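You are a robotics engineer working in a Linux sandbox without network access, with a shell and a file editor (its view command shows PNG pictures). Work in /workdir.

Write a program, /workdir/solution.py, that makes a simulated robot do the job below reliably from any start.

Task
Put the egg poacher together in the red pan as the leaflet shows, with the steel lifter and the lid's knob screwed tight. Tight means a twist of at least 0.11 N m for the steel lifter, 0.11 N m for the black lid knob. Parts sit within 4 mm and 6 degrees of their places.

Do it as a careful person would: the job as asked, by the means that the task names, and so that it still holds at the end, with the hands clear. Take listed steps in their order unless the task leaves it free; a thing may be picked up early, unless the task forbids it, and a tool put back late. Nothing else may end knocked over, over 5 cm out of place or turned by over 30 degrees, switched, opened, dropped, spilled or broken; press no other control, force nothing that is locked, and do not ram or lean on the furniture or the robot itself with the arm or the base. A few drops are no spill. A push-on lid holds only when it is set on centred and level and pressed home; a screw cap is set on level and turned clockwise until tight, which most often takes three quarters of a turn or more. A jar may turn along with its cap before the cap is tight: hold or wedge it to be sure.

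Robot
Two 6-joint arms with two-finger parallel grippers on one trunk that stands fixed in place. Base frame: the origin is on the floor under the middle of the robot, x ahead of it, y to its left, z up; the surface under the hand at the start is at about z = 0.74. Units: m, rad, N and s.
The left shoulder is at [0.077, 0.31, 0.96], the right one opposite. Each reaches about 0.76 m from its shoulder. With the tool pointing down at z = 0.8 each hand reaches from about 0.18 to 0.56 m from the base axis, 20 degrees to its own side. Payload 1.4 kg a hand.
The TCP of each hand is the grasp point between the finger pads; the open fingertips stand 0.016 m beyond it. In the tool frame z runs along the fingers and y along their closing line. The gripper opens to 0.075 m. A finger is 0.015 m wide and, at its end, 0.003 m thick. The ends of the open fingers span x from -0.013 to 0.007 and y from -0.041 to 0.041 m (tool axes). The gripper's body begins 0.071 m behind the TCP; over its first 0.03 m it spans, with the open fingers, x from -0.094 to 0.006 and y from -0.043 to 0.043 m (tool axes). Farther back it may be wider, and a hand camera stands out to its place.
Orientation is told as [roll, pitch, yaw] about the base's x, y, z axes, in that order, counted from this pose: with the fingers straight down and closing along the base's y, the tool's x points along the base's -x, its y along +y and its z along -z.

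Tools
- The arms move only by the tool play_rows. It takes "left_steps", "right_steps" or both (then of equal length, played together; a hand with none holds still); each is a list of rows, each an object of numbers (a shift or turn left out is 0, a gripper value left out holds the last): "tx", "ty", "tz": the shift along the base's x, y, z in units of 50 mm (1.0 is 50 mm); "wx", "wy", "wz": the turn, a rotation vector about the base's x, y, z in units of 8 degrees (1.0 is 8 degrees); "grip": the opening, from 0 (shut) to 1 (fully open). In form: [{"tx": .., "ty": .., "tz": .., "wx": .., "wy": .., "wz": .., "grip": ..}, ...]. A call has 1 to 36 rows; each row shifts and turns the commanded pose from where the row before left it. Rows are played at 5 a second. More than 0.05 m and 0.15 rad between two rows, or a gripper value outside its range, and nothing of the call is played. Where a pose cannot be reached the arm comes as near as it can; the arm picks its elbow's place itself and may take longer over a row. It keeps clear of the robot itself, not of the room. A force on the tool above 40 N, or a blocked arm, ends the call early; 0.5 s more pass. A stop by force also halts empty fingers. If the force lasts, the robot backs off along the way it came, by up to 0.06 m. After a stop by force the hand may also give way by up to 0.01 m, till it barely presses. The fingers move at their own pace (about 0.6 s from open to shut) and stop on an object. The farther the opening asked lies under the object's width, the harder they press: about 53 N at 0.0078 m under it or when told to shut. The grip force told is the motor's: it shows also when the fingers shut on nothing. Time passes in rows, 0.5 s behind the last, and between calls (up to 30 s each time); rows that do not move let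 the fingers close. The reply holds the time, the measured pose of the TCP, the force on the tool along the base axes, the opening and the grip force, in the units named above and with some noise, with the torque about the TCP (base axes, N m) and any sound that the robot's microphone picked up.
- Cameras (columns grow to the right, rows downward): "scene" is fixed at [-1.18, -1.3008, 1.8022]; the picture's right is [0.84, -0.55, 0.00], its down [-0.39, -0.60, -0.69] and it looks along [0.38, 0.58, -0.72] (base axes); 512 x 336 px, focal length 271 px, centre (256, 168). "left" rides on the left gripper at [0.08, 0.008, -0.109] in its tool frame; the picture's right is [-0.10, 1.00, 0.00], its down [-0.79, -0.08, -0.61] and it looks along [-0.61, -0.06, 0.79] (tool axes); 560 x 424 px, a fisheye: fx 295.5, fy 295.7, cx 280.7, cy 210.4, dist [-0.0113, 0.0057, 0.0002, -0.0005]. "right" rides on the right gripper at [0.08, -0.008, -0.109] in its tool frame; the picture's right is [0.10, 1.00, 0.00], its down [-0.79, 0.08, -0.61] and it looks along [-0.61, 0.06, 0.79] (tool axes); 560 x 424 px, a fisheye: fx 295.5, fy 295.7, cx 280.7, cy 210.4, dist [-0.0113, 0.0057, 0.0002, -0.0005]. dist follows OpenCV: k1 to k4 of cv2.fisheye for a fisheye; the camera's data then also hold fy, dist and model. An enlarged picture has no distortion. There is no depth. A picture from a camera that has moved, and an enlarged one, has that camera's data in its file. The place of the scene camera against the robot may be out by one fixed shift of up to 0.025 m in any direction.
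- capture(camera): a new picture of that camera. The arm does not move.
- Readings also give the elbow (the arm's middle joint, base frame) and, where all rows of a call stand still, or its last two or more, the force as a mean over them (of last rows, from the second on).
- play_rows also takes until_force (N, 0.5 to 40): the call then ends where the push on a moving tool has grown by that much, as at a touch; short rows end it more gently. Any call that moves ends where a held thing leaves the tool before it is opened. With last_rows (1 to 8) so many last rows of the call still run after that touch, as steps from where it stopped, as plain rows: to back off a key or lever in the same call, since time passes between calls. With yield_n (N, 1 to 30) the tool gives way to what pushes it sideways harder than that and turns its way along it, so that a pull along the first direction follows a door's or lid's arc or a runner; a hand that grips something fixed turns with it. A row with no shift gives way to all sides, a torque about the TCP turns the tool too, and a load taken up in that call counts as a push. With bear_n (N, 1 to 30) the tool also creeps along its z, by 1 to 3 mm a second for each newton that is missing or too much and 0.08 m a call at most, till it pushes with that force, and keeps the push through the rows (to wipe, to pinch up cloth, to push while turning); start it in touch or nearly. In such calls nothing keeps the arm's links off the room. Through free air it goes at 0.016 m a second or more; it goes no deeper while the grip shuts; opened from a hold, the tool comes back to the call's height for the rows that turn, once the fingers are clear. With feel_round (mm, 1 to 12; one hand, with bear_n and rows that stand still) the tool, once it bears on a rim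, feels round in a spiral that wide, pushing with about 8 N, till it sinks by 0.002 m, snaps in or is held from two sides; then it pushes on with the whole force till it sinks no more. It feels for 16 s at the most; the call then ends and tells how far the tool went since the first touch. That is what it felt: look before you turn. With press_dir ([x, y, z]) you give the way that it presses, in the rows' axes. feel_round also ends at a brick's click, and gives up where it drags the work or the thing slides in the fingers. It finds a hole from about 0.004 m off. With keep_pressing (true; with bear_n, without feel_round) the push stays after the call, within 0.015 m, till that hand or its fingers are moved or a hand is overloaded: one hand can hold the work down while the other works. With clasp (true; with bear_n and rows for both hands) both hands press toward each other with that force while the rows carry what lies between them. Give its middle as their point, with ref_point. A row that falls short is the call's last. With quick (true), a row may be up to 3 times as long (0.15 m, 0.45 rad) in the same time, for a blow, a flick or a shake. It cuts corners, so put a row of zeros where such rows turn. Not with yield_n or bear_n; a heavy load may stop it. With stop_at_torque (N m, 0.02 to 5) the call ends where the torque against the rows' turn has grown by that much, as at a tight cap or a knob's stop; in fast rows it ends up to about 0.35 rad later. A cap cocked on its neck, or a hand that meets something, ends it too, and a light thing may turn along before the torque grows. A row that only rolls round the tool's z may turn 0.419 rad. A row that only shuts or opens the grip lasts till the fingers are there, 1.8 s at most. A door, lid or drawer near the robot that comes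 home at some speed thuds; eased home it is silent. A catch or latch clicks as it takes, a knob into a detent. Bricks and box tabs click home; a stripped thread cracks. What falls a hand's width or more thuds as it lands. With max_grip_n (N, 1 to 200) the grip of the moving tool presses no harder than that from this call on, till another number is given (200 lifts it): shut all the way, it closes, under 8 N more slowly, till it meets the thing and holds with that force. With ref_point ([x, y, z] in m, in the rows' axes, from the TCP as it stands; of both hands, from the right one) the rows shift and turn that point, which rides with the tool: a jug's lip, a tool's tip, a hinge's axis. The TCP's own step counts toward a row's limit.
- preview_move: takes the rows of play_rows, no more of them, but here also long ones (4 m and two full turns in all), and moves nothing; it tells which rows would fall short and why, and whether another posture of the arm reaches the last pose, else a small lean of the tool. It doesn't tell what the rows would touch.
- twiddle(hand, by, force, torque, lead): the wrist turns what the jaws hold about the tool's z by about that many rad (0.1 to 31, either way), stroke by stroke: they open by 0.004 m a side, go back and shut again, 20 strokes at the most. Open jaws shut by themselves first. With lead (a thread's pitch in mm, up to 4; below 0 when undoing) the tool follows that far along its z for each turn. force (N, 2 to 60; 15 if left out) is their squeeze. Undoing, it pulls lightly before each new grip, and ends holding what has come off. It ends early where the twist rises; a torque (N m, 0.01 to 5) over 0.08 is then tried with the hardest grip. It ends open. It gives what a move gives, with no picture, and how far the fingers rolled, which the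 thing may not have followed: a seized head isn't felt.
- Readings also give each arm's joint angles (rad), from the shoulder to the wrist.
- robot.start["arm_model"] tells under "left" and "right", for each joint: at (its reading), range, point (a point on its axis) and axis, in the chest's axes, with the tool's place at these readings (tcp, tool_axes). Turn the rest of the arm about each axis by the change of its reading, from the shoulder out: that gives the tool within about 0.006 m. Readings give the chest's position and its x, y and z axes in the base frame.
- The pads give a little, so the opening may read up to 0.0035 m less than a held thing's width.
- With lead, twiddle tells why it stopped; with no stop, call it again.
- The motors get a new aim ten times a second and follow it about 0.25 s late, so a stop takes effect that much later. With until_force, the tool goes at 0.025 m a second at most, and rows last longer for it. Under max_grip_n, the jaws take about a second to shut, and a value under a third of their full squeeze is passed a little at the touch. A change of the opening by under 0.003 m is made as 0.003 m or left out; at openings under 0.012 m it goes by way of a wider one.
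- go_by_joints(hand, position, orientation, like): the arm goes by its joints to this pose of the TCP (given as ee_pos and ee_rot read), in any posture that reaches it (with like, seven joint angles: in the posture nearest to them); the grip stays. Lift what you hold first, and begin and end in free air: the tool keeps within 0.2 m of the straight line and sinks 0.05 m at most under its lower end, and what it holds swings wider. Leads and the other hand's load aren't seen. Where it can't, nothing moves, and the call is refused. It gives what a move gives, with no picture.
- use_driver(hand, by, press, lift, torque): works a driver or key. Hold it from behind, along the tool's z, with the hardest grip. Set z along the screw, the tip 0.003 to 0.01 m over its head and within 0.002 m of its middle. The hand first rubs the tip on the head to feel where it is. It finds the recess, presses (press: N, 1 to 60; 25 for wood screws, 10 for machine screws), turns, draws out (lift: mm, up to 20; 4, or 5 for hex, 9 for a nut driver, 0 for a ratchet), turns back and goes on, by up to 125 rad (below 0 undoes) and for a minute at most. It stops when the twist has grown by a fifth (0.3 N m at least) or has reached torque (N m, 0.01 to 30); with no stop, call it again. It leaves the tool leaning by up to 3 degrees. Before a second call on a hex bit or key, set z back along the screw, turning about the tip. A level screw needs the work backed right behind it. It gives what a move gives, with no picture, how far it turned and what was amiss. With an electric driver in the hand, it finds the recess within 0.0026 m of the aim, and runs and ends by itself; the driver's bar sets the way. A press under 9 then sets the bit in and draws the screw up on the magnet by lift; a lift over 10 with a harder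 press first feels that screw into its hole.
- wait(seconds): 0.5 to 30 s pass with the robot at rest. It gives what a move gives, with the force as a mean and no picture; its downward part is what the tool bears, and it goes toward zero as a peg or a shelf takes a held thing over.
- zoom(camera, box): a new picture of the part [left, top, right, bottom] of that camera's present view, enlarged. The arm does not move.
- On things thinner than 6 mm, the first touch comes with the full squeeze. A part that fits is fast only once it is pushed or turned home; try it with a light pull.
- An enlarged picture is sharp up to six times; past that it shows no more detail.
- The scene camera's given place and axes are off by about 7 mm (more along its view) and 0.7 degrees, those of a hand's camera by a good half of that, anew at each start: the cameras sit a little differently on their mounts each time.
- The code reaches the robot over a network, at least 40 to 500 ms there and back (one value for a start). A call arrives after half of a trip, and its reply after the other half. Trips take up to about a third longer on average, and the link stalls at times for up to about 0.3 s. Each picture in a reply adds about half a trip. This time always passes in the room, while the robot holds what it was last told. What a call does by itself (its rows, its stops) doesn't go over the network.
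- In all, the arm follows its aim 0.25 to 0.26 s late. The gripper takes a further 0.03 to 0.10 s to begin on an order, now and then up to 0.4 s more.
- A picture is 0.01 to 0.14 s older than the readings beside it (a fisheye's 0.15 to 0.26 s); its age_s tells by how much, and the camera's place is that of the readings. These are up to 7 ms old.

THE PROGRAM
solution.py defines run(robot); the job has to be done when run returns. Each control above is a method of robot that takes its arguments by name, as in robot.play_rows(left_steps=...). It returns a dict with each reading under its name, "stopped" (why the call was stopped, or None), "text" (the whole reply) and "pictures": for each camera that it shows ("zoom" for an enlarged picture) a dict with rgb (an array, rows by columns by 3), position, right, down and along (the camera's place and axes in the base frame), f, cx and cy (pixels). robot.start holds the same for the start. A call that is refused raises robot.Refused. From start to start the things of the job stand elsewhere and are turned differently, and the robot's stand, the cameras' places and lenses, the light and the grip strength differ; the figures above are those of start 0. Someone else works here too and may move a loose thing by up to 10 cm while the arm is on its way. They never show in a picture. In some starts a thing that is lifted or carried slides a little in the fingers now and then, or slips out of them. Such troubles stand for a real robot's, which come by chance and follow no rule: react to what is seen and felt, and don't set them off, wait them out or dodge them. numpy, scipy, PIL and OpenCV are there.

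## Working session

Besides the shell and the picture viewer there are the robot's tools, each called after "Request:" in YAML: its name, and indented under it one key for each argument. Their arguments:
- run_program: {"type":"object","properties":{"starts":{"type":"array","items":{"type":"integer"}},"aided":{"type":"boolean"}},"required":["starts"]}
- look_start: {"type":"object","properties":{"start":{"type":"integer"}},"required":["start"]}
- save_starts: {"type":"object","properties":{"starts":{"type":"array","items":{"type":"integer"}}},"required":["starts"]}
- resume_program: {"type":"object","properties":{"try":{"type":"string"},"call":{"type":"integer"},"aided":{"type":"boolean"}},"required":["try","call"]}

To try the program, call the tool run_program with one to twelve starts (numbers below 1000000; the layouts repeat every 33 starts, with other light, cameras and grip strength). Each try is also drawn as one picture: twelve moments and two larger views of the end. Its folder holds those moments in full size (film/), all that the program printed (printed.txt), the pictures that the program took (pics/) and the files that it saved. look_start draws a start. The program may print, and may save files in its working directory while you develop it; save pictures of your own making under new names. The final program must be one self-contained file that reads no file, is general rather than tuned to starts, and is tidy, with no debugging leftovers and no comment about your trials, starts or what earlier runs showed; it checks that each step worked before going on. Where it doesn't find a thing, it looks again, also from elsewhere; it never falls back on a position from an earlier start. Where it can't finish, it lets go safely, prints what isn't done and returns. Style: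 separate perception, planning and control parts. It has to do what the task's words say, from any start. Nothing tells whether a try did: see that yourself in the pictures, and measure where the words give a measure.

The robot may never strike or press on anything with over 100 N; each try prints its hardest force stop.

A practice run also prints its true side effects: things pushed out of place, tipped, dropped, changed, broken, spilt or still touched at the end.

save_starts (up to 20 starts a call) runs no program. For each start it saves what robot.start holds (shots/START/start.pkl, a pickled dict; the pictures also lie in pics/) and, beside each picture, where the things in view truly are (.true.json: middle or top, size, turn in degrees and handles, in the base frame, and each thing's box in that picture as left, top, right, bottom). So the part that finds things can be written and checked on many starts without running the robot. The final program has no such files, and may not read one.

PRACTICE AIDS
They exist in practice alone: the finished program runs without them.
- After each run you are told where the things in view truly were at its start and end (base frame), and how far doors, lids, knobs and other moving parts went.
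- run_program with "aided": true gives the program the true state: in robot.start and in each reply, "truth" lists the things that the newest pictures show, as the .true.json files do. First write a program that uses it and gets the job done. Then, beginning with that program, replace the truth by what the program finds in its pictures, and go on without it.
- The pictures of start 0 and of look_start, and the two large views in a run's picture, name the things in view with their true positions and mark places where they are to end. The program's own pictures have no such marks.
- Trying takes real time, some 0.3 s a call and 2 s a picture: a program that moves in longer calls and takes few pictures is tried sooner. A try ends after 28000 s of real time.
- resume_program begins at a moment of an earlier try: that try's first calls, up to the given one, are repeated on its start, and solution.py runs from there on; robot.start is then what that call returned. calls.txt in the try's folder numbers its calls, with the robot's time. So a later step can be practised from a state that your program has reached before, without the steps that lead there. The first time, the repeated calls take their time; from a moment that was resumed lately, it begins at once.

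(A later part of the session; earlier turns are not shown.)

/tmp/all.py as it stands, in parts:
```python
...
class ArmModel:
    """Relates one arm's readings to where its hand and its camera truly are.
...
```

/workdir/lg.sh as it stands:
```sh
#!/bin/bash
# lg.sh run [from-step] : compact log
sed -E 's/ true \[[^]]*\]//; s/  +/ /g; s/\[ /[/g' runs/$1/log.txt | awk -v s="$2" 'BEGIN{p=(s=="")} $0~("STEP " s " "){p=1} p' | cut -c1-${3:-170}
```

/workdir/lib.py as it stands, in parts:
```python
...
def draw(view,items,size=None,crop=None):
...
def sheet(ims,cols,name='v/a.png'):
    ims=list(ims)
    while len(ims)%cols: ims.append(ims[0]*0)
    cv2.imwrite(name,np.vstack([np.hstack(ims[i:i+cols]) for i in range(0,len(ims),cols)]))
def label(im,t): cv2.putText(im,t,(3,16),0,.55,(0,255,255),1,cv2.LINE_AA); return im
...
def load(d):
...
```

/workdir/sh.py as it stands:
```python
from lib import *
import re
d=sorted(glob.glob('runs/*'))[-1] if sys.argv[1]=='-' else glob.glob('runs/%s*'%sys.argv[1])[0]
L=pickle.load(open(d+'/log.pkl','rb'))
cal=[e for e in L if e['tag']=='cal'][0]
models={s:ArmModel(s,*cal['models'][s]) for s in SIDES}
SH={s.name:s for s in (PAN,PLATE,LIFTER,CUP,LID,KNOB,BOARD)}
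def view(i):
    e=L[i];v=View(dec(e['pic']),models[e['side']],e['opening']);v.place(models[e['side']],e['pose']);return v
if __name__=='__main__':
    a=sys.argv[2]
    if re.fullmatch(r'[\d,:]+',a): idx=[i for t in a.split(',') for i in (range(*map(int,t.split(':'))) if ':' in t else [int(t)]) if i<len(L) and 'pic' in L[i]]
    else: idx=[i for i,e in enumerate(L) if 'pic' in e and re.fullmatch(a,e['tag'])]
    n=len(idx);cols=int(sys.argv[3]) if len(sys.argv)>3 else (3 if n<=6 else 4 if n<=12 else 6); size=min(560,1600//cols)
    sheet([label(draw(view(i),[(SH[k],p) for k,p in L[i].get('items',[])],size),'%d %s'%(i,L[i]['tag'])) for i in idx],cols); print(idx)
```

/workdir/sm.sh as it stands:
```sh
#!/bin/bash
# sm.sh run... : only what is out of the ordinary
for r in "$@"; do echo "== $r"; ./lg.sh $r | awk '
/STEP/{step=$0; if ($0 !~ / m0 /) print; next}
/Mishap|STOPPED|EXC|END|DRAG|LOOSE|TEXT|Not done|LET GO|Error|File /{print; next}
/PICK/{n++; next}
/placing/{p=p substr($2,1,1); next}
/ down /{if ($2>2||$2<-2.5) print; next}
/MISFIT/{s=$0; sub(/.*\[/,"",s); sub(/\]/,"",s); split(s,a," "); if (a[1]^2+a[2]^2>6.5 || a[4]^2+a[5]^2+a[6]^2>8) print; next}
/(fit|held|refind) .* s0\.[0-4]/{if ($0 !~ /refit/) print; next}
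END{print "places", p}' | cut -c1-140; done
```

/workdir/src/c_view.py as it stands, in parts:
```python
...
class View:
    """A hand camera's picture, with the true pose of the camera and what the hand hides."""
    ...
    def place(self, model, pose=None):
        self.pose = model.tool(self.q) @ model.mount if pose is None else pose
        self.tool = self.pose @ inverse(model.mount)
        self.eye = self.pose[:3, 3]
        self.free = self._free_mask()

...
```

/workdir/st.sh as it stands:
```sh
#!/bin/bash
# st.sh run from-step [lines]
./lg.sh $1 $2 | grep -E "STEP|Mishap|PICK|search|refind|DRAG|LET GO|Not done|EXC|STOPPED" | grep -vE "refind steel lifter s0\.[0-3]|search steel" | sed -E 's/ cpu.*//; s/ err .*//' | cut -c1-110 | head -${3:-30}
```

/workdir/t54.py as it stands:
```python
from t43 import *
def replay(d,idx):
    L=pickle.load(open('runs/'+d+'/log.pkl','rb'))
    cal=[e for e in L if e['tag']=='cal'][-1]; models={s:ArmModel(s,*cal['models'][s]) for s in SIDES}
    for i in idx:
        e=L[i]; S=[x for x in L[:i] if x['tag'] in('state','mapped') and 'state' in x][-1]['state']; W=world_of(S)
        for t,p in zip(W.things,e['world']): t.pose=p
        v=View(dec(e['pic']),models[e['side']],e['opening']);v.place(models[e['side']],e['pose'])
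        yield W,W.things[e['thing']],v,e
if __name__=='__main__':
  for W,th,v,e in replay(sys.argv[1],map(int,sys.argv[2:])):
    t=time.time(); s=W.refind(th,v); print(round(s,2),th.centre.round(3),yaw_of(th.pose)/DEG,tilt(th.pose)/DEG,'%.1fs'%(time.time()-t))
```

Request:
run_program:
  starts: [139,141,142,143,144,145,146,147]

```text
start 139: the program ran to its end; ended at 1640 s after 1069 calls; force stops 0; side effects: none; picture: runs/042_start139/film.png
truly, at the start (base frame, m): red poacher pan middle [0.534, 0.14, 0.774], turned -90.0 degrees; cup plate middle [0.521, 0.504, 0.767], turned -96.0 degrees; poaching cup middle [0.347, 0.13, 0.763], turned -108.0 degrees; poaching cup middle [0.528, 0.311, 0.773], turned -76.0 degrees; poaching cup middle [0.319, -0.039, 0.768], turned 77.0 degrees; poaching cup middle [0.316, -0.211, 0.767], turned 165.0 degrees; glass lid middle [0.535, -0.201, 0.773], turned -90.0 degrees; steel lifter middle [0.315, 0.347, 0.762], turned 156.0 degrees; black lid knob middle [0.358, 0.041, 0.757], turned 176.0 degrees; cream draining board middle [0.489, -0.155, 0.745], turned -90.0 degrees; grey draining board middle [0.468, 0.461, 0.749], turned -96.0 degrees
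truly, at the end (base frame, m): red poacher pan middle [0.542, 0.133, 0.774], turned -90.0 degrees; cup plate middle [0.541, 0.134, 0.788], turned -90.0 degrees; poaching cup middle [0.506, 0.169, 0.778], turned 135.0 degrees; poaching cup middle [0.504, 0.098, 0.778], turned -136.0 degrees; poaching cup middle [0.577, 0.17, 0.778], turned 45.0 degrees; poaching cup middle [0.575, 0.099, 0.778], turned -44.0 degrees; glass lid middle [0.54, 0.133, 0.824], turned -68.0 degrees; steel lifter middle [0.541, 0.134, 0.799], turned -42.0 degrees; black lid knob middle [0.54, 0.133, 0.848], turned -167.0 degrees; grey draining board middle [0.468, 0.461, 0.749], turned -96.0 degrees; cream draining board middle [0.489, -0.155, 0.745], turned -90.0 degrees

start 141: the program ran to its end; ended at 1813 s after 1124 calls; force stops 0; side effects: none; picture: runs/042_start141/film.png
truly, at the start (base frame, m): red poacher pan middle [0.434, 0.04, 0.774], turned -90.0 degrees; cup plate middle [0.43, 0.394, 0.767], turned -89.0 degrees; poaching cup middle [0.24, -0.035, 0.763], turned -25.0 degrees; poaching cup middle [0.22, 0.277, 0.769], turned 149.0 degrees; poaching cup middle [0.21, -0.14, 0.763], turned -99.0 degrees; poaching cup middle [0.281, -0.24, 0.773], turned 0.0 degrees; glass lid middle [0.435, -0.301, 0.773], turned -90.0 degrees; steel lifter middle [0.501, 0.178, 0.751], turned -14.0 degrees; black lid knob middle [0.46, -0.151, 0.767], turned 167.0 degrees; cream draining board middle [0.389, -0.255, 0.745], turned -90.0 degrees; grey draining board middle [0.383, 0.345, 0.749], turned -89.0 degrees; napkin middle [0.576, -0.52, 0.763], its own corners [[0.583, -0.535, 0.741], [0.639, -0.601, 0.745], [0.652, -0.529, 0.771], [0.457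, -0.433, 0.743]], 23% lying open
truly, at the end (base frame, m): red poacher pan middle [0.436, 0.037, 0.774], turned -90.0 degrees; cup plate middle [0.435, 0.035, 0.788], turned -89.0 degrees; poaching cup middle [0.4, -0.001, 0.778], turned -135.0 degrees; poaching cup middle [0.398, 0.07, 0.778], turned 136.0 degrees; poaching cup middle [0.469, 0.071, 0.778], turned 47.0 degrees; poaching cup middle [0.472, 0.0, 0.778], turned -43.0 degrees; glass lid middle [0.436, 0.038, 0.824], turned -41.0 degrees; steel lifter middle [0.435, 0.035, 0.799], turned 61.0 degrees; black lid knob middle [0.436, 0.038, 0.848], turned -166.0 degrees; grey draining board middle [0.383, 0.345, 0.749], turned -89.0 degrees; cream draining board middle [0.389, -0.255, 0.745], turned -90.0 degrees; napkin middle [0.576, -0.52, 0.763], its own corners [[0.583, -0.535, 0.741], [0.639, -0.601, 0.745], [0.652, -0.529, 0.771], [0.457, -0.433, 0.743]], 23% lying open

start 142: the program ran to its end; ended at 1528 s after 1007 calls; force stops 0; side effects: none; picture: runs/042_start142/film.png
truly, at the start (base frame, m): red poacher pan middle [0.534, 0.14, 0.774], turned -90.0 degrees; cup plate middle [0.53, 0.484, 0.767], turned -93.0 degrees; poaching cup middle [0.41, 0.308, 0.773], turned -36.0 degrees; poaching cup middle [0.303, 0.327, 0.768], turned -168.0 degrees; poaching cup middle [0.325, 0.029, 0.763], turned -38.0 degrees; poaching cup middle [0.481, -0.017, 0.773], turned 62.0 degrees; glass lid middle [0.535, -0.183, 0.773], turned -91.0 degrees; steel lifter middle [0.514, 0.35, 0.762], turned -133.0 degrees; black lid knob middle [0.562, 0.004, 0.767], turned 173.0 degrees; cream draining board middle [0.49, -0.136, 0.745], turned -91.0 degrees; grey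 draining board middle [0.48, 0.439, 0.749], turned -93.0 degrees
truly, at the end (base frame, m): red poacher pan middle [0.536, 0.14, 0.774], turned -90.0 degrees; cup plate middle [0.535, 0.14, 0.788], turned -90.0 degrees; poaching cup middle [0.57, 0.176, 0.778], turned 45.0 degrees; poaching cup middle [0.498, 0.175, 0.778], turned 135.0 degrees; poaching cup middle [0.57, 0.106, 0.778], turned -43.0 degrees; poaching cup middle [0.5, 0.104, 0.778], turned -134.0 degrees; glass lid middle [0.535, 0.14, 0.824], turned -67.0 degrees; steel lifter middle [0.535, 0.14, 0.799], turned 94.0 degrees; black lid knob middle [0.535, 0.14, 0.848], turned 154.0 degrees; grey draining board middle [0.48, 0.439, 0.749], turned -93.0 degrees; cream draining board middle [0.49, -0.136, 0.745], turned -91.0 degrees

start 143: the program ran to its end; ended at 1835 s after 1020 calls; force stops 0; side effects: none; picture: runs/042_start143/film.png
truly, at the start (base frame, m): red poacher pan middle [0.534, 0.14, 0.774], turned -90.0 degrees; cup plate middle [0.51, 0.503, 0.767], turned -90.0 degrees; poaching cup middle [0.398, 0.325, 0.773], turned 135.0 degrees; poaching cup middle [0.339, 0.191, 0.763], turned 154.0 degrees; poaching cup middle [0.317, 0.073, 0.763], turned 143.0 degrees; poaching cup middle [0.351, -0.074, 0.773], turned 104.0 degrees; glass lid middle [0.642, -0.185, 0.773], turned 3.0 degrees; steel lifter middle [0.525, 0.356, 0.762], turned -147.0 degrees; black lid knob middle [0.454, -0.212, 0.767], turned -172.0 degrees; cream draining board middle [0.494, -0.157, 0.745], turned -90.0 degrees; grey draining board middle [0.462, 0.455, 0.749], turned -90.0 degrees
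truly, at the end (base frame, m): red poacher pan middle [0.535, 0.139, 0.774], turned -90.0 degrees; cup plate middle [0.534, 0.14, 0.788], turned -90.0 degrees; poaching cup middle [0.57, 0.176, 0.778], turned 45.0 degrees; poaching cup middle [0.498, 0.105, 0.778], turned -137.0 degrees; poaching cup middle [0.498, 0.177, 0.778], turned 134.0 degrees; poaching cup middle [0.568, 0.104, 0.778], turned -45.0 degrees; glass lid middle [0.533, 0.14, 0.824], turned 30.0 degrees; steel lifter middle [0.534, 0.14, 0.799], turned 80.0 degrees; black lid knob middle [0.533, 0.14, 0.848], turned -144.0 degrees; grey draining board middle [0.462, 0.455, 0.749], turned -90.0 degrees

start 144: the program ran to its end; ended at 2272 s after 1273 calls; force stops 0; side effects: none; picture: runs/042_start144/film.png
truly, at the start (base frame, m): red poacher pan middle [0.534, 0.04, 0.774], turned -90.0 degrees; cup plate middle [0.531, 0.384, 0.767], turned -91.0 degrees; poaching cup middle [0.366, 0.222, 0.773], turned -91.0 degrees; poaching cup middle [0.339, 0.045, 0.763], turned 45.0 degrees; poaching cup middle [0.558, -0.115, 0.773], turned 111.0 degrees; poaching cup middle [0.377, -0.329, 0.773], turned 87.0 degrees; glass lid middle [0.535, -0.301, 0.773], turned -90.0 degrees; steel lifter middle [0.493, 0.218, 0.762], turned -93.0 degrees; black lid knob middle [0.317, -0.122, 0.757], turned -4.0 degrees; cream draining board middle [0.489, -0.255, 0.745], turned -90.0 degrees; grey draining board middle [0.482, 0.336, 0.749], turned -91.0 degrees
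truly, at the end (base frame, m): red poacher pan middle [0.549, 0.032, 0.774], turned -89.0 degrees; cup plate middle [0.548, 0.032, 0.788], turned -90.0 degrees; poaching cup middle [0.513, 0.067, 0.778], turned 135.0 degrees; poaching cup middle [0.585, 0.067, 0.778], turned 47.0 degrees; poaching cup middle [0.582, -0.004, 0.778], turned -46.0 degrees; poaching cup middle [0.512, -0.004, 0.778], turned -136.0 degrees; glass lid middle [0.55, 0.033, 0.824], turned -47.0 degrees; steel lifter middle [0.548, 0.032, 0.799], turned 97.0 degrees; black lid knob middle [0.55, 0.033, 0.848], turned 19.0 degrees; grey draining board middle [0.482, 0.336, 0.749], turned -91.0 degrees; cream draining board middle [0.489, -0.255, 0.745], turned -90.0 degrees

start 145: the program ran to its end; ended at 1691 s after 1063 calls; force stops 0; side effects: none; picture: runs/042_start145/film.png
truly, at the start (base frame, m): red poacher pan middle [0.584, 0.14, 0.774], turned -90.0 degrees; cup plate middle [0.587, 0.48, 0.767], turned -91.0 degrees; poaching cup middle [0.474, 0.328, 0.773], turned -136.0 degrees; poaching cup middle [0.363, 0.361, 0.767], turned 107.0 degrees; poaching cup middle [0.383, 0.086, 0.763], turned 92.0 degrees; poaching cup middle [0.41, -0.085, 0.773], turned -82.0 degrees; glass lid middle [0.491, -0.249, 0.773], turned 94.0 degrees; steel lifter middle [0.46, 0.5, 0.762], turned 25.0 degrees; black lid knob middle [0.58, -0.012, 0.767], turned -53.0 degrees; cream draining board middle [0.533, -0.153, 0.745], turned -89.0 degrees; grey draining board middle [0.539, 0.432, 0.749], turned -91.0 degrees
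truly, at the end (base frame, m): red poacher pan middle [0.595, 0.128, 0.774], turned -89.0 degrees; cup plate middle [0.593, 0.129, 0.788], turned -90.0 degrees; poaching cup middle [0.558, 0.092, 0.778], turned -134.0 degrees; poaching cup middle [0.629, 0.093, 0.778], turned -44.0 degrees; poaching cup middle [0.558, 0.164, 0.778], turned 136.0 degrees; poaching cup middle [0.628, 0.164, 0.778], turned 46.0 degrees; glass lid middle [0.594, 0.129, 0.824], turned 139.0 degrees; steel lifter middle [0.593, 0.129, 0.799], turned 134.0 degrees; black lid knob middle [0.594, 0.129, 0.848], turned -40.0 degrees; grey draining board middle [0.539, 0.432, 0.749], turned -91.0 degrees

start 146: the program ran to its end; ended at 1730 s after 1030 calls; force stops 0; side effects: none; picture: runs/042_start146/film.png
truly, at the start (base frame, m): red poacher pan middle [0.484, 0.19, 0.774], turned -90.0 degrees; cup plate middle [0.462, 0.554, 0.767], turned -82.0 degrees; poaching cup middle [0.368, 0.358, 0.773], turned -136.0 degrees; poaching cup middle [0.316, 0.47, 0.773], turned 8.0 degrees; poaching cup middle [0.359, 0.006, 0.773], turned -40.0 degrees; poaching cup middle [0.254, -0.122, 0.768], turned -55.0 degrees; glass lid middle [0.577, -0.153, 0.772], turned -2.0 degrees; steel lifter middle [0.483, 0.441, 0.762], turned 87.0 degrees; black lid knob middle [0.458, 0.067, 0.757], turned 0.0 degrees; cream draining board middle [0.422, -0.107, 0.745], turned -92.0 degrees; grey draining board middle [0.421, 0.5, 0.749], turned -82.0 degrees; leaflet middle [0.724, 0.209, 0.873], turned -90.0 degrees
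truly, at the end (base frame, m): red poacher pan middle [0.484, 0.192, 0.774], turned -90.0 degrees; cup plate middle [0.485, 0.192, 0.788], turned -91.0 degrees; poaching cup middle [0.449, 0.227, 0.778], turned 134.0 degrees; poaching cup middle [0.519, 0.156, 0.778], turned -46.0 degrees; poaching cup middle [0.52, 0.228, 0.778], turned 45.0 degrees; poaching cup middle [0.449, 0.157, 0.778], turned -136.0 degrees; glass lid middle [0.483, 0.192, 0.824], turned 37.0 degrees; steel lifter middle [0.485, 0.192, 0.799], turned 136.0 degrees; black lid knob middle [0.483, 0.192, 0.848], turned -91.0 degrees; grey draining board middle [0.421, 0.5, 0.749], turned -82.0 degrees; napkin middle [0.627, -0.37, 0.763], its own corners [[0.633, -0.385, 0.741], [0.69, -0.451, 0.745], [0.702, -0.379, 0.771], [0.507, -0.283, 0.743]], 23% lying open

start 147: the program ran to its end; ended at 1378 s after 700 calls; force stops 0; side effects: none; picture: runs/042_start147/film.png
truly, at the start (base frame, m): red poacher pan middle [0.534, 0.09, 0.774], turned -90.0 degrees; cup plate middle [0.533, 0.454, 0.767], turned -93.0 degrees; poaching cup middle [0.342, 0.058, 0.763], turned -72.0 degrees; poaching cup middle [0.45, 0.298, 0.773], turned -59.0 degrees; poaching cup middle [0.499, -0.076, 0.773], turned -24.0 degrees; poaching cup middle [0.37, -0.256, 0.773], turned 171.0 degrees; glass lid middle [0.535, -0.251, 0.773], turned -90.0 degrees; steel lifter middle [0.621, 0.331, 0.762], turned -149.0 degrees; black lid knob middle [0.365, -0.109, 0.767], turned -120.0 degrees
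truly, at the end (base frame, m): red poacher pan middle [0.534, 0.09, 0.774], turned -90.0 degrees; cup plate middle [0.535, 0.089, 0.788], turned -90.0 degrees; poaching cup middle [0.342, 0.058, 0.763], turned -72.0 degrees; poaching cup middle [0.45, 0.297, 0.773], turned -59.0 degrees; poaching cup middle [0.499, -0.076, 0.773], turned -24.0 degrees; poaching cup middle [0.37, -0.256, 0.773], turned 171.0 degrees; glass lid middle [0.535, -0.251, 0.773], turned -90.0 degrees; steel lifter middle [0.471, 0.329, 0.761], turned -96.0 degrees; black lid knob middle [0.365, -0.109, 0.767], turned -120.0 degrees; grey draining board middle [0.483, 0.408, 0.749], turned -93.0 degrees; cream draining board middle [0.489, -0.205, 0.745], turned -90.0 degrees
```

```bash
cd /workdir; ./sm.sh 042_start139 042_start141 042_start142 042_start143 042_start144 042_start145 042_start146 | cut -c1-150; ./st.sh 042_start147 0 70
```

```text
== 042_start139
[128 203s] STOPPED stopped in row 4 (left hand): the held thing left the tool; the commanded pose is now the measured one
Mishap: stopped in row 4 (left hand): the held thing left the tool; the commanded pose is now the measured one.
[128 203s] STEP 3 set the steel lifter on its stud m1 cpu 81 mem 419
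[202 351s] STOPPED stopped in row 21 (left hand): the held thing left the tool; the commanded pose is now the measured one
Mishap: stopped in row 21 (left hand): the held thing left the tool; the commanded pose is now the measured one.
[202 351s] STEP 4 set the steel lifter on its stud m2 cpu 122 mem 419
 #120 fit pan s0.82 LOOSE 0.74 moved [0.9 1. -1.1 0. -0.1 0.6] y0.2 t0.1 
 #142 held cup s0.72 LOOSE 0.50 moved [-0.9 -2.2 -1.9 -2.7 2.7 -1.9] y-136.4 t4.0 
 #153 held cup s0.78 LOOSE 0.58 moved [-1.4 1.4 -2.9 0.4 3.5 2. ] y168.0 t12.7 
[1069 1640s] END cpu 237 mem 445
places gsgggsgsggg
== 042_start141
 #48 fit steel lifter s0.42 moved [0.7 2.6 0.2 -0.1 -0.1 -1.3] y163.8 t92.0 
Mishap: the steel lifter isn't where it was expected.
[168 256s] STEP 3 set the steel lifter on its stud m1 cpu 87 mem 415
 #77 fit steel lifter s0.42 moved [0.1 2.3 -0.5 -0. -0.1 -1.1] y157.6 t92.0 
Mishap: the steel lifter isn't where it was expected.
[221 377s] STEP 4 set the steel lifter on its stud m2 cpu 129 mem 415
 #104 fit steel lifter s0.49 moved [2. 3.4 9.2 -0.2 -0.6 -0.3] y157.4 t92.0 
 #106 fit steel lifter s0.43 moved [0.2 2.5 -0.4 -0. -0. -1. ] y156.6 t92.0 
Mishap: the steel lifter isn't where it was expected.
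[274 496s] STEP 5 set the steel lifter on its stud m3 cpu 165 mem 415
 #133 fit steel lifter s0.49 moved [2.1 3.4 9.8 -0.2 -0.6 -0.5] y158.5 t92.5 
 #135 fit steel lifter s0.49 moved [0. 0.9 -0.6 -0.2 -0.4 -0.3] y158.4 t92.1 
[1124 1813s] END cpu 278 mem 428
places gssgggsgsggg
== 042_start142
[109 188s] STOPPED stopped in row 13 (left hand): the held thing left the tool; the commanded pose is now the measured one
Mishap: stopped in row 13 (left hand): the held thing left the tool; the commanded pose is now the measured one.
[109 188s] STEP 3 set the steel lifter on its stud m1 cpu 77 mem 416
 #66 fit steel lifter s0.49 moved [-5.2 -1.9 14.4 0. -0. -0. ] y-1.6 t15.7 
 #170 held glass lid s0.73 LOOSE 0.33 moved [-0.5 -0.3 -6.4 -0.3 0.4 0. ] y29.2 t0.1 
 down -2.7 [0.7 -0. -1.9 -0.2 0.3 -0.1] F [-2.3 -0.7 3.4]
[1007 1528s] END cpu 191 mem 421
places gsggggsgggsg
== 042_start143
[1020 1835s] END cpu 153 mem 416
places gsgggsgsggsg
== 042_start144
[64 145s] STOPPED stopped in row 8 (left hand): the held thing left the tool; the commanded pose is now the measured one
Mishap: stopped in row 8 (left hand): the held thing left the tool; the commanded pose is now the measured one.
[64 145s] STEP 2 put the cup plate into the pan m1 cpu 75 mem 414
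 #115 fit cup s0.02 moved [4.6 4.5 -0.6 -0.5 0.4 0.8] y46.3 t1.0 
Mishap: the cup isn't where it was expected.
[559 1040s] STEP 7 put a cup in m1 cpu 152 mem 415
 DRAGGED [0.2 -1.9 -0. -0.2 -0.3 -0.1] F [-1.4 -0.4 -0.3]
 DRAGGED [1.7 1.8 0. -0. 0. 0.3] F [1.1 -0.9 0.2]
 #248 fit pan s0.83 LOOSE 0.68 moved [-0.3 2.5 -2.9 0.1 -0.1 1.1] y2.1 t0.1 
 #261 held glass lid s0.73 LOOSE 0.56 moved [0.2 0.5 -4.7 -0.1 -0.1 -0. ] y40.2 t0.7 
[1273 2272s] END cpu 260 mem 484
places gssggggsggg
== 042_start145
 #39 fit steel lifter s0.63 LOOSE 0.50 moved [-0.1 0. 1.5 -0.1 -0. -0. ] y-140.1 t90.9 
 #42 held steel lifter s0.68 LOOSE 0.30 moved [2.4 0.3 0. 0.4 0.2 11.2] y-150.3 t90.1 
[1063 1690s] END cpu 152 mem 415
places gsggggsgsgsg
== 042_start146
 #111 refind cup s0.00 [0.313, 0.474, 0.771] y10 t0 
Mishap: the cup isn't where it was seen.
[540 932s] STEP 8 put a cup in m1 cpu 164 mem 417
[1030 1730s] END cpu 218 mem 440
places gssggggggssg
[0 0s] STEP 0 find the parts m0
 search pan s1.03 [0.547, 0.091, 0.774] y0 t0 0
 search leaflet s1.09 [0.782, 0.095, 0.874] y-9 t0 0
 search board s1.05 [0.494, 0.408, 0.745] y-3 t0 0
 search board s0.98 [0.502, -0.204, 0.744] y0 t0 0
 search cup plate s1.05 [0.544, 0.454, 0.767] y-3 t0 0
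 search glass lid s0.97 [0.548, -0.25, 0.772] y0 t0 0
 search cup s0.97 [0.511, -0.075, 0.773] y-24 t0 0
 search cup s1.00 [0.354, 0.058, 0.762] y-72 t0 0
 search cup s1.04 [0.383, -0.255, 0.773] y171 t0 0
 search cup s0.99 [0.462, 0.298, 0.773] y-58 t0 0
 search lid knob s1.06 [0.378, -0.108, 0.767] y0 t0 0
 #23 refind steel lifter s0.74 [0.634, 0.331, 0.763] y31 t92 
[45 102s] STEP 1 put the cup plate into the pan m0
[45 102s] PICK cup plate [0.544, 0.454, 0.767] y-3 t0 cost 0.9
 #27 refind cup plate s0.87 [0.545, 0.456, 0.768] y-3 t1 
[94 158s] STEP 2 set the steel lifter on its stud m0
[94 158s] PICK steel lifter [0.634, 0.331, 0.763] y31 t92 cost 26.7
 #40 refind steel lifter s0.73 [0.632, 0.335, 0.763] y31 t92 
[118 191s] STOPPED stopped in row 6 (left hand): the held thing left the tool; the commanded pose is now the m
Mishap: stopped in row 6 (left hand): the held thing left the tool; the commanded pose is now the measured one
[118 191s] STEP 3 set the steel lifter on its stud m1
 #67 refind steel lifter s0.70 [0.61, 0.374, 0.763] y-166 t81 
[166 298s] PICK steel lifter [0.61, 0.374, 0.763] y-166 t81 cost 21.7
 #70 refind steel lifter s0.74 [0.61, 0.375, 0.762] y-166 t81 
[191 331s] STOPPED stopped in row 11 (left hand): the held thing left the tool; the commanded pose is now the 
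Mishap: stopped in row 11 (left hand): the held thing left the tool; the commanded pose is now the measured on
[191 331s] STEP 4 set the steel lifter on its stud m2
Mishap: the steel lifter isn't to be seen.
[255 476s] STEP 5 set the steel lifter on its stud m3
Mishap: the steel lifter isn't to be seen.
[319 612s] STEP 6 set the steel lifter on its stud m4
Mishap: the steel lifter isn't to be seen.
[385 758s] STEP 7 set the steel lifter on its stud m5
Mishap: the steel lifter isn't to be seen.
[449 895s] STEP 8 set the steel lifter on its stud m6
 #224 refind steel lifter s0.58 [0.474, 0.322, 0.762] y-153 t88 
[497 1001s] PICK cup [0.463, 0.298, 0.77] y-58 t1 cost 9.7
Mishap: the steel lifter isn't where it was expected.
[500 1013s] STEP 9 set the steel lifter on its stud m7
[546 1088s] PICK cup [0.463, 0.299, 0.771] y-58 t1 cost 18.9
Mishap: the steel lifter isn't where it was expected.
[549 1104s] STEP 10 set the steel lifter on its stud m8
[595 1179s] PICK cup [0.462, 0.298, 0.771] y-59 t1 cost 17.4
Mishap: the steel lifter isn't where it was expected.
[598 1193s] STEP 11 set the steel lifter on its stud m9
[644 1267s] PICK cup [0.462, 0.298, 0.773] y-60 t1 cost 8.4
Mishap: the steel lifter isn't where it was expected.
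[647 1280s] STEP 12 set the steel lifter on its stud m10
[693 1355s] PICK cup [0.463, 0.298, 0.77] y-59 t0 cost 8.5
Mishap: the steel lifter isn't where it was expected.
Not done: set the steel lifter on its stud; screw the steel lifter tight; square the cup plate in the pan; put
```

```bash
cd /workdir && export OMP_NUM_THREADS=1 OPENBLAS_NUM_THREADS=1 && ./lg.sh 042_start147 4 | grep -vE "refit" | cut -c1-140 | head -90
```

```text
[191 331s] STEP 4 set the steel lifter on its stud m2 cpu 120 mem 420
 search steel lifter s0.54 [0.545, 0.229, 0.753] y-120 t38 8 cpu 154
 look_at steel lifter left [0.508, 0.241, 0.867] q [-0.13 0.78 1.19 1.05 0.03 0.11]
 #96 refind steel lifter s0.26 [0.545, 0.229, 0.753] y-120 t38 
 look_at steel lifter left [0.572, 0.469, 0.865] q [0.32 0.8 1.22 0.64 0.01 0.04]
 #97 refind steel lifter s0.29 [0.62, 0.487, 0.749] y160 t76 
 look_at steel lifter left [0.492, 0.244, 0.875] q [-0.14 0.71 1.28 1.04 0.02 0.1 ]
 #98 refind steel lifter s0.34 [0.502, 0.242, 0.749] y-143 t79 
 look_at steel lifter left [0.475, 0.419, 0.842] q [0.23 0.86 1.16 1.16 -0.01 0.48]
 #99 refind steel lifter s0.32 [0.471, 0.422, 0.766] y-1 t14 
 look_at steel lifter left [0.489, 0.48, 0.836] q [0.39 0.87 1.14 1.01 0.01 0.12]
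 #100 refind steel lifter s0.22 [0.475, 0.481, 0.753] y-99 t82 
 look_at steel lifter right [0.474, -0.045, 0.881] q [0.54 0.72 1.24 0.88 -0.08 -0.17]
 #101 refind steel lifter s0.29 [0.499, -0.017, 0.753] y-98 t85 
 look_at steel lifter left [0.585, 0.403, 0.836] q [0.19 0.83 1.29 0.55 -0.04 -0.08]
 #102 refind steel lifter s0.28 [0.603, 0.411, 0.75] y10 t92 
 look_at steel lifter left [0.471, 0.314, 0.836] q [0. 0.82 1.27 1.11 -0.01 0.24]
 #103 refind steel lifter s0.33 [0.468, 0.315, 0.77] y-164 t77 
Mishap: the steel lifter isn't to be seen.
[255 476s] STEP 5 set the steel lifter on its stud m3 cpu 166 mem 425
 search steel lifter s0.47 [0.492, 0.238, 0.749] y144 t66 9 cpu 197
 look_at steel lifter left [0.497, 0.226, 0.835] q [-0.19 0.77 1.34 0.97 0.13 0.82]
 #127 refind steel lifter s0.27 [0.492, 0.238, 0.749] y144 t66 
 look_at steel lifter left [0.476, 0.28, 0.861] q [-0.1 0.79 1.21 1.18 -0. 0.43]
 #128 refind steel lifter s0.33 [0.453, 0.299, 0.783] y-72 t64 
 look_at steel lifter left [0.484, 0.426, 0.846] q [0.29 0.77 1.3 0.97 -0.05 -0.24]
 #129 refind steel lifter s0.17 [0.472, 0.422, 0.763] y0 t5 
 look_at steel lifter left [0.574, 0.469, 0.868] q [0.32 0.81 1.19 0.66 0.02 0.03]
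 #130 refind steel lifter s0.27 [0.623, 0.484, 0.749] y11 t96 
 look_at steel lifter left [0.365, 0.278, 0.816] q [-0.06 0.63 1.73 1.02 0.01 -0.08]
 #131 refind steel lifter s0.31 [0.349, 0.278, 0.75] y-0 t3 
 look_at steel lifter left [0.492, 0.232, 0.881] q [-0.15 0.7 1.27 1.05 -0.03 -0.17]
 #132 refind steel lifter s0.36 [0.501, 0.234, 0.75] y160 t76 
 look_at steel lifter left [0.472, 0.486, 0.835] q [0.42 0.8 1.27 0.94 -0.03 -0.12]
 #133 refind steel lifter s0.31 [0.479, 0.492, 0.765] y0 t15 
 look_at steel lifter left [0.605, 0.346, 0.852] q [0.09 0.86 1.16 0.65 0.04 0.06]
 #134 refind steel lifter s0.17 [0.623, 0.349, 0.769] y-0 t137 
 look_at steel lifter left [0.601, 0.406, 0.83] q [0.21 0.91 1.17 0.6 0.1 0.17]
 #135 refind steel lifter s0.26 [0.616, 0.411, 0.749] y-38 t92 
Mishap: the steel lifter isn't to be seen.
[319 612s] STEP 6 set the steel lifter on its stud m4 cpu 209 mem 441
 search steel lifter s0.52 [0.46, 0.282, 0.778] y-180 t47 9 cpu 239
 look_at steel lifter left [0.464, 0.284, 0.851] q [-0.01 0.76 1.31 1.12 -0.01 -0.29]
 #159 refind steel lifter s0.36 [0.46, 0.282, 0.778] y-180 t47 
 look_at steel lifter left [0.529, 0.232, 0.863] q [-0.15 0.71 1.34 0.81 -0.05 -0.17]
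 #160 refind steel lifter s0.24 [0.561, 0.234, 0.743] y-160 t86 
 look_at steel lifter left [0.471, 0.218, 0.837] q [-0.22 0.67 1.51 0.87 0.09 0.54]
 #161 refind steel lifter s0.29 [0.461, 0.229, 0.752] y-95 t55 
 look_at steel lifter left [0.503, 0.224, 0.84] q [-0.2 0.79 1.29 1. 0.13 0.83]
 #162 refind steel lifter s0.36 [0.501, 0.239, 0.753] y-134 t82 
 look_at steel lifter left [0.539, 0.229, 0.852] q [-0.15 0.76 1.29 0.8 -0.05 -0.15]
 #163 refind steel lifter s0.23 [0.597, 0.228, 0.754] y0 t131 
 look_at steel lifter left [0.503, 0.333, 0.837] q [0.08 0.76 1.35 0.91 -0.08 -0.45]
 #164 refind steel lifter s0.31 [0.487, 0.33, 0.748] y-103 t75 
 look_at steel lifter left [0.607, 0.405, 0.833] q [0.18 0.92 1.13 0.61 -0.05 -0.09]
 #165 refind steel lifter s0.23 [0.62, 0.412, 0.748] y-1 t94 
 look_at steel lifter right [0.469, -0.035, 0.877] q [0.57 0.74 1.24 0.87 0.02 0.11]
 #166 refind steel lifter s0.24 [0.5, -0.017, 0.75] y-105 t81 
 look_at steel lifter left [0.486, 0.495, 0.842] q [0.43 0.87 1.13 1.01 -0.02 -0.1 ]
 #167 refind steel lifter s0.31 [0.475, 0.491, 0.755] y0 t7 
Mishap: the steel lifter isn't to be seen.
[385 758s] STEP 7 set the steel lifter on its stud m5 cpu 251 mem 441
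 search steel lifter s0.59 [0.496, 0.229, 0.756] y180 t41 9 cpu 286
 look_at steel lifter left [0.488, 0.228, 0.887] q [-0.16 0.69 1.26 1.07 -0.03 -0.17]
 #191 refind steel lifter s0.33 [0.496, 0.229, 0.756] y180 t41 
 look_at steel lifter left [0.511, 0.234, 0.867] q [-0.15 0.78 1.18 1.04 0.01 0.09]
 #192 refind steel lifter s0.28 [0.546, 0.225, 0.755] y-119 t42 
 look_at steel lifter left [0.439, 0.3, 0.842] q [-0.04 0.85 1.23 1.28 -0.04 0.2 ]
 #193 refind steel lifter s0.30 [0.449, 0.298, 0.78] y-71 t66 
 look_at steel lifter left [0.495, 0.246, 0.819] q [-0.15 0.79 1.37 0.91 0.09 0.61]
 #194 refind steel lifter s0.22 [0.505, 0.236, 0.753] y-159 t81 
 look_at steel lifter left [0.507, 0.254, 0.85] q [-0.1 0.78 1.26 0.98 -0.02 -0.1 ]
 #195 refind steel lifter s0.26 [0.493, 0.261, 0.766] y-168 t62 
 look_at steel lifter left [0.47, 0.49, 0.827] q [0.42 0.8 1.31 0.9 0.01 0.14]
 #196 refind steel lifter s0.30 [0.478, 0.492, 0.755] y-180 t167 
 look_at steel lifter left [0.572, 0.468, 0.861] q [0.32 0.81 1.21 0.65 0.02 0.04]
 #197 refind steel lifter s0.17 [0.624, 0.484, 0.746] y-0 t92 
 look_at steel lifter left [0.594, 0.401, 0.838] q [0.18 0.85 1.24 0.57 -0.05 -0.09]
 #198 refind steel lifter s0.24 [0.607, 0.407, 0.751] y-139 t75 
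 look_at steel lifter left [0.486, 0.429, 0.844] q [0.31 0.78 1.29 0.98 -0.09 -0.49]
 #199 refind steel lifter s0.21 [0.474, 0.424, 0.767] y-3 t22 
Mishap: the steel lifter isn't to be seen.
[449 895s] STEP 8 set the steel lifter on its stud m6 cpu 300 mem 441
 search steel lifter s0.56 [0.489, 0.32, 0.761] y-127 t84 9 cpu 341
 look_at steel lifter left [0.498, 0.314, 0.846] q [0.02 0.74 1.34 0.95 0.05 0.26]
 #223 fit steel lifter s0.31 moved [-7.9 1. 16.3 -0.3 0. -0.4] y-153.3 t88.1 
 #224 refind steel lifter s0.58 [0.474, 0.322, 0.762] y-153 t88 
[497 1001s] PICK cup [0.463, 0.298, 0.77] y-58 t1 cost 9.7
 watch steel lifter 0.38
 #226 fit steel lifter s0.24 moved [1. -4. -0.3 -0.2 0. -3.3] y-153.8 t87.9 
```

```bash
cd /workdir && export OMP_NUM_THREADS=1 OPENBLAS_NUM_THREADS=1 && ./lg.sh 042_start147 8 | grep -vE "refit (pan|cup|glass|lid)" | cut -c1-140 | head -40; python3 sh.py 042_start147 103,128,164,223,224,226 3
```

```text
[449 895s] STEP 8 set the steel lifter on its stud m6 cpu 300 mem 441
 search steel lifter s0.56 [0.489, 0.32, 0.761] y-127 t84 9 cpu 341
 look_at steel lifter left [0.498, 0.314, 0.846] q [0.02 0.74 1.34 0.95 0.05 0.26]
 #223 fit steel lifter s0.31 moved [-7.9 1. 16.3 -0.3 0. -0.4] y-153.3 t88.1 
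 #224 refind steel lifter s0.58 [0.474, 0.322, 0.762] y-153 t88 
[497 1001s] PICK cup [0.463, 0.298, 0.77] y-58 t1 cost 9.7
 watch steel lifter 0.38
 #226 fit steel lifter s0.24 moved [1. -4. -0.3 -0.2 0. -3.3] y-153.8 t87.9 
Mishap: the steel lifter isn't where it was expected.
[500 1013s] STEP 9 set the steel lifter on its stud m7 cpu 352 mem 451
 refit steel lifter 0 0.0
[546 1088s] PICK cup [0.463, 0.299, 0.771] y-58 t1 cost 18.9
 watch steel lifter 0.21
 #251 fit steel lifter s0.14 moved [-0.1 -5.8 -0.3 0.1 -0. -0.3] y-155.5 t88.3 
Mishap: the steel lifter isn't where it was expected.
[549 1104s] STEP 10 set the steel lifter on its stud m8 cpu 366 mem 451
 refit steel lifter 0 0.0
[595 1179s] PICK cup [0.462, 0.298, 0.771] y-59 t1 cost 17.4
 watch steel lifter 0.4
 #276 fit steel lifter s0.38 moved [2.1 -0. -0.2 -0.6 0. 0. ] y-146.1 t87.6 
Mishap: the steel lifter isn't where it was expected.
[598 1193s] STEP 11 set the steel lifter on its stud m9 cpu 379 mem 451
 refit steel lifter 0 0.0
[644 1267s] PICK cup [0.462, 0.298, 0.773] y-60 t1 cost 8.4
 watch steel lifter 0.28
 #301 fit steel lifter s0.37 moved [2.2 -0.2 -0. -0.8 0.1 0.3] y-143.6 t87.4 
Mishap: the steel lifter isn't where it was expected.
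[647 1280s] STEP 12 set the steel lifter on its stud m10 cpu 391 mem 451
 refit steel lifter 0 0.0
[693 1355s] PICK cup [0.463, 0.298, 0.77] y-59 t0 cost 8.5
 watch steel lifter 0.33
 #326 fit steel lifter s0.42 moved [-1.6 0.2 -0.2 -0.5 0. 0.2] y-146.4 t87.6 
Mishap: the steel lifter isn't where it was expected.
Not done: set the steel lifter on its stud; screw the steel lifter tight; square the cup plate in the pan; put a cup in; put a cup in; put a
[700 1378s] END cpu 406 mem 451
[103, 128, 164, 223, 224, 226]
```

View /workdir/v/a.png

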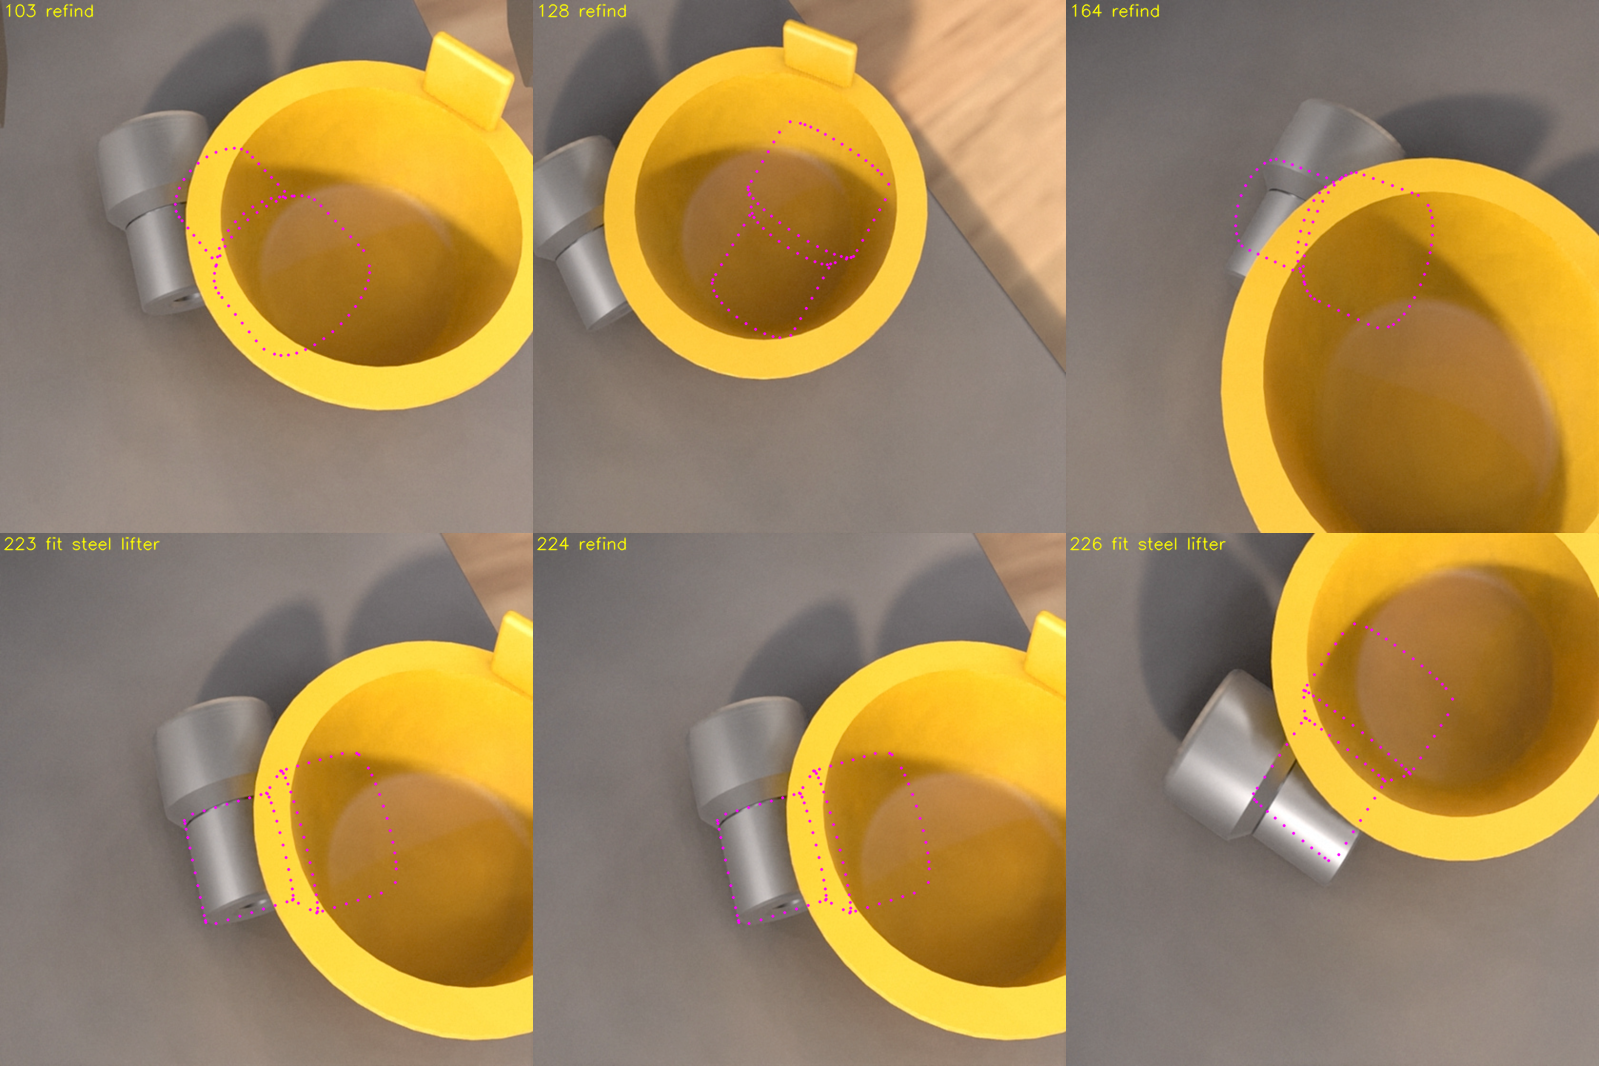

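```bash
cd /workdir && export OMP_NUM_THREADS=1 OPENBLAS_NUM_THREADS=1 && ./lg.sh 042_start141 2 | grep -vE "refit (pan|cup|glass|lid)" | cut -c1-140 | sed -n 1,32p; cat > sh2.py <<'EOF'
from t54 import *
ims=[]
for a in sys.argv[2:]:
    d,idx=a.split(':'); d=glob.glob('runs/%s*'%d)[0][5:]
    for i in map(int,idx.split(',')):
        L=pickle.load(open('runs/'+d+'/log.pkl','rb')) if 'cur' not in globals() or cur!=d else L; cur=d
        cal=[e for e in L if e['tag']=='cal'][-1]; e=L[i]; m=ArmModel(e['side'],*cal['models'][e['side']])
        v=View(dec(e['pic']),m,e['opening']);v.place(m,e['pose'])
        ims.append(label(draw(v,[(SH[k],p) for k,p in e.get('items',[])],1500//int(sys.argv[1])),'%s %d %s'%(d[-3:],i,e['tag'])))
sheet(ims,int(sys.argv[1]))
EOF
python3 sh2.py 4 042_start141:46,48,104,106,135 042_start142:66 042_start144:115 042_start146:111
```

```text
[94 164s] STEP 2 set the steel lifter on its stud m0 cpu 81 mem 415
[94 164s] PICK steel lifter [0.502, 0.176, 0.752] y-122 t81 cost 35.6
 watch pan 0.78
 #39 fit steel lifter s0.72 moved [-0. -0. -0.1 -0. 0. -0. ] y-122.5 t81.4 
 #40 refind steel lifter s0.72 [0.5, 0.174, 0.752] y-122 t81 
 #41 fit steel lifter s0.70 moved [-0.3 -0.9 0.1 -0.2 0.1 -0.1] y-122.5 t81.2 
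 approached [0.9 0.3 2.1 0.1 0.1 0. ] F [-0.5 0.5 -0.4]
 #42 held steel lifter s0.71 moved [0.1 1. 0.3 -0.1 0. -0. ] y-126.6 t80.9 
 picked left grip0 pitch 105 w 0.0222 F [-0.4 -0.3 -1.1] q [-0.22 0.98 1.2 1.11 0.42 1.93]
 placing stop [0.3, 0.276, 0.762] tilt 90 q [-0.11 0.26 2.45 0.18 0.09 0.27]
 #44 held steel lifter s0.70 moved [-0.6 1.1 0.4 -0. -0. 0.2] y168.2 t90.5 
 approached [0. 0.3 -0.5 0. -0.2 0. ] F [0. 0.5 -1.3]
 down -0.1 [0.7 -0.5 0.2 0. 0. -0. ] F [-0.9 0.1 -1. ]
[163 249s] PICK steel lifter [0.316, 0.27, 0.762] y-111 t90 cost 15.1
 watch cup 0.72
 #46 fit steel lifter s0.50 moved [1.7 3.5 9.2 -0.1 -0.2 0.1] y164.5 t92.1 
 #47 refind steel lifter s0.68 [0.319, 0.273, 0.761] y164 t92 
 #48 fit steel lifter s0.42 moved [0.7 2.6 0.2 -0.1 -0.1 -1.3] y163.8 t92.0 
Mishap: the steel lifter isn't where it was expected.
[168 256s] STEP 3 set the steel lifter on its stud m1 cpu 87 mem 415
 refit steel lifter 5 0.48
 search steel lifter s0.68 [0.319, 0.27, 0.76] y-20 t90 9 cpu 122
 look_at steel lifter left [0.308, 0.27, 0.822] q [-0.08 0.43 2.02 0.87 0.04 -0.07]
 #72 fit steel lifter s0.63 moved [-2. 0.2 3.9 0. 0. -0.1] y158.8 t92.0 
 #73 refind steel lifter s0.59 [0.317, 0.27, 0.762] y159 t92 
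[216 367s] PICK steel lifter [0.317, 0.27, 0.762] y159 t92 cost 16.8
 watch cup 0.74
 #75 fit steel lifter s0.50 moved [2. 3.4 9.4 -0.2 -0.6 -0.4] y158.6 t92.1 
 #76 refind steel lifter s0.69 [0.32, 0.273, 0.762] y159 t92 
 #77 fit steel lifter s0.42 moved [0.1 2.3 -0.5 -0. -0.1 -1.1] y157.6 t92.0 
Mishap: the steel lifter isn't where it was expected.
[221 377s] STEP 4 set the steel lifter on its stud m2 cpu 129 mem 415
```

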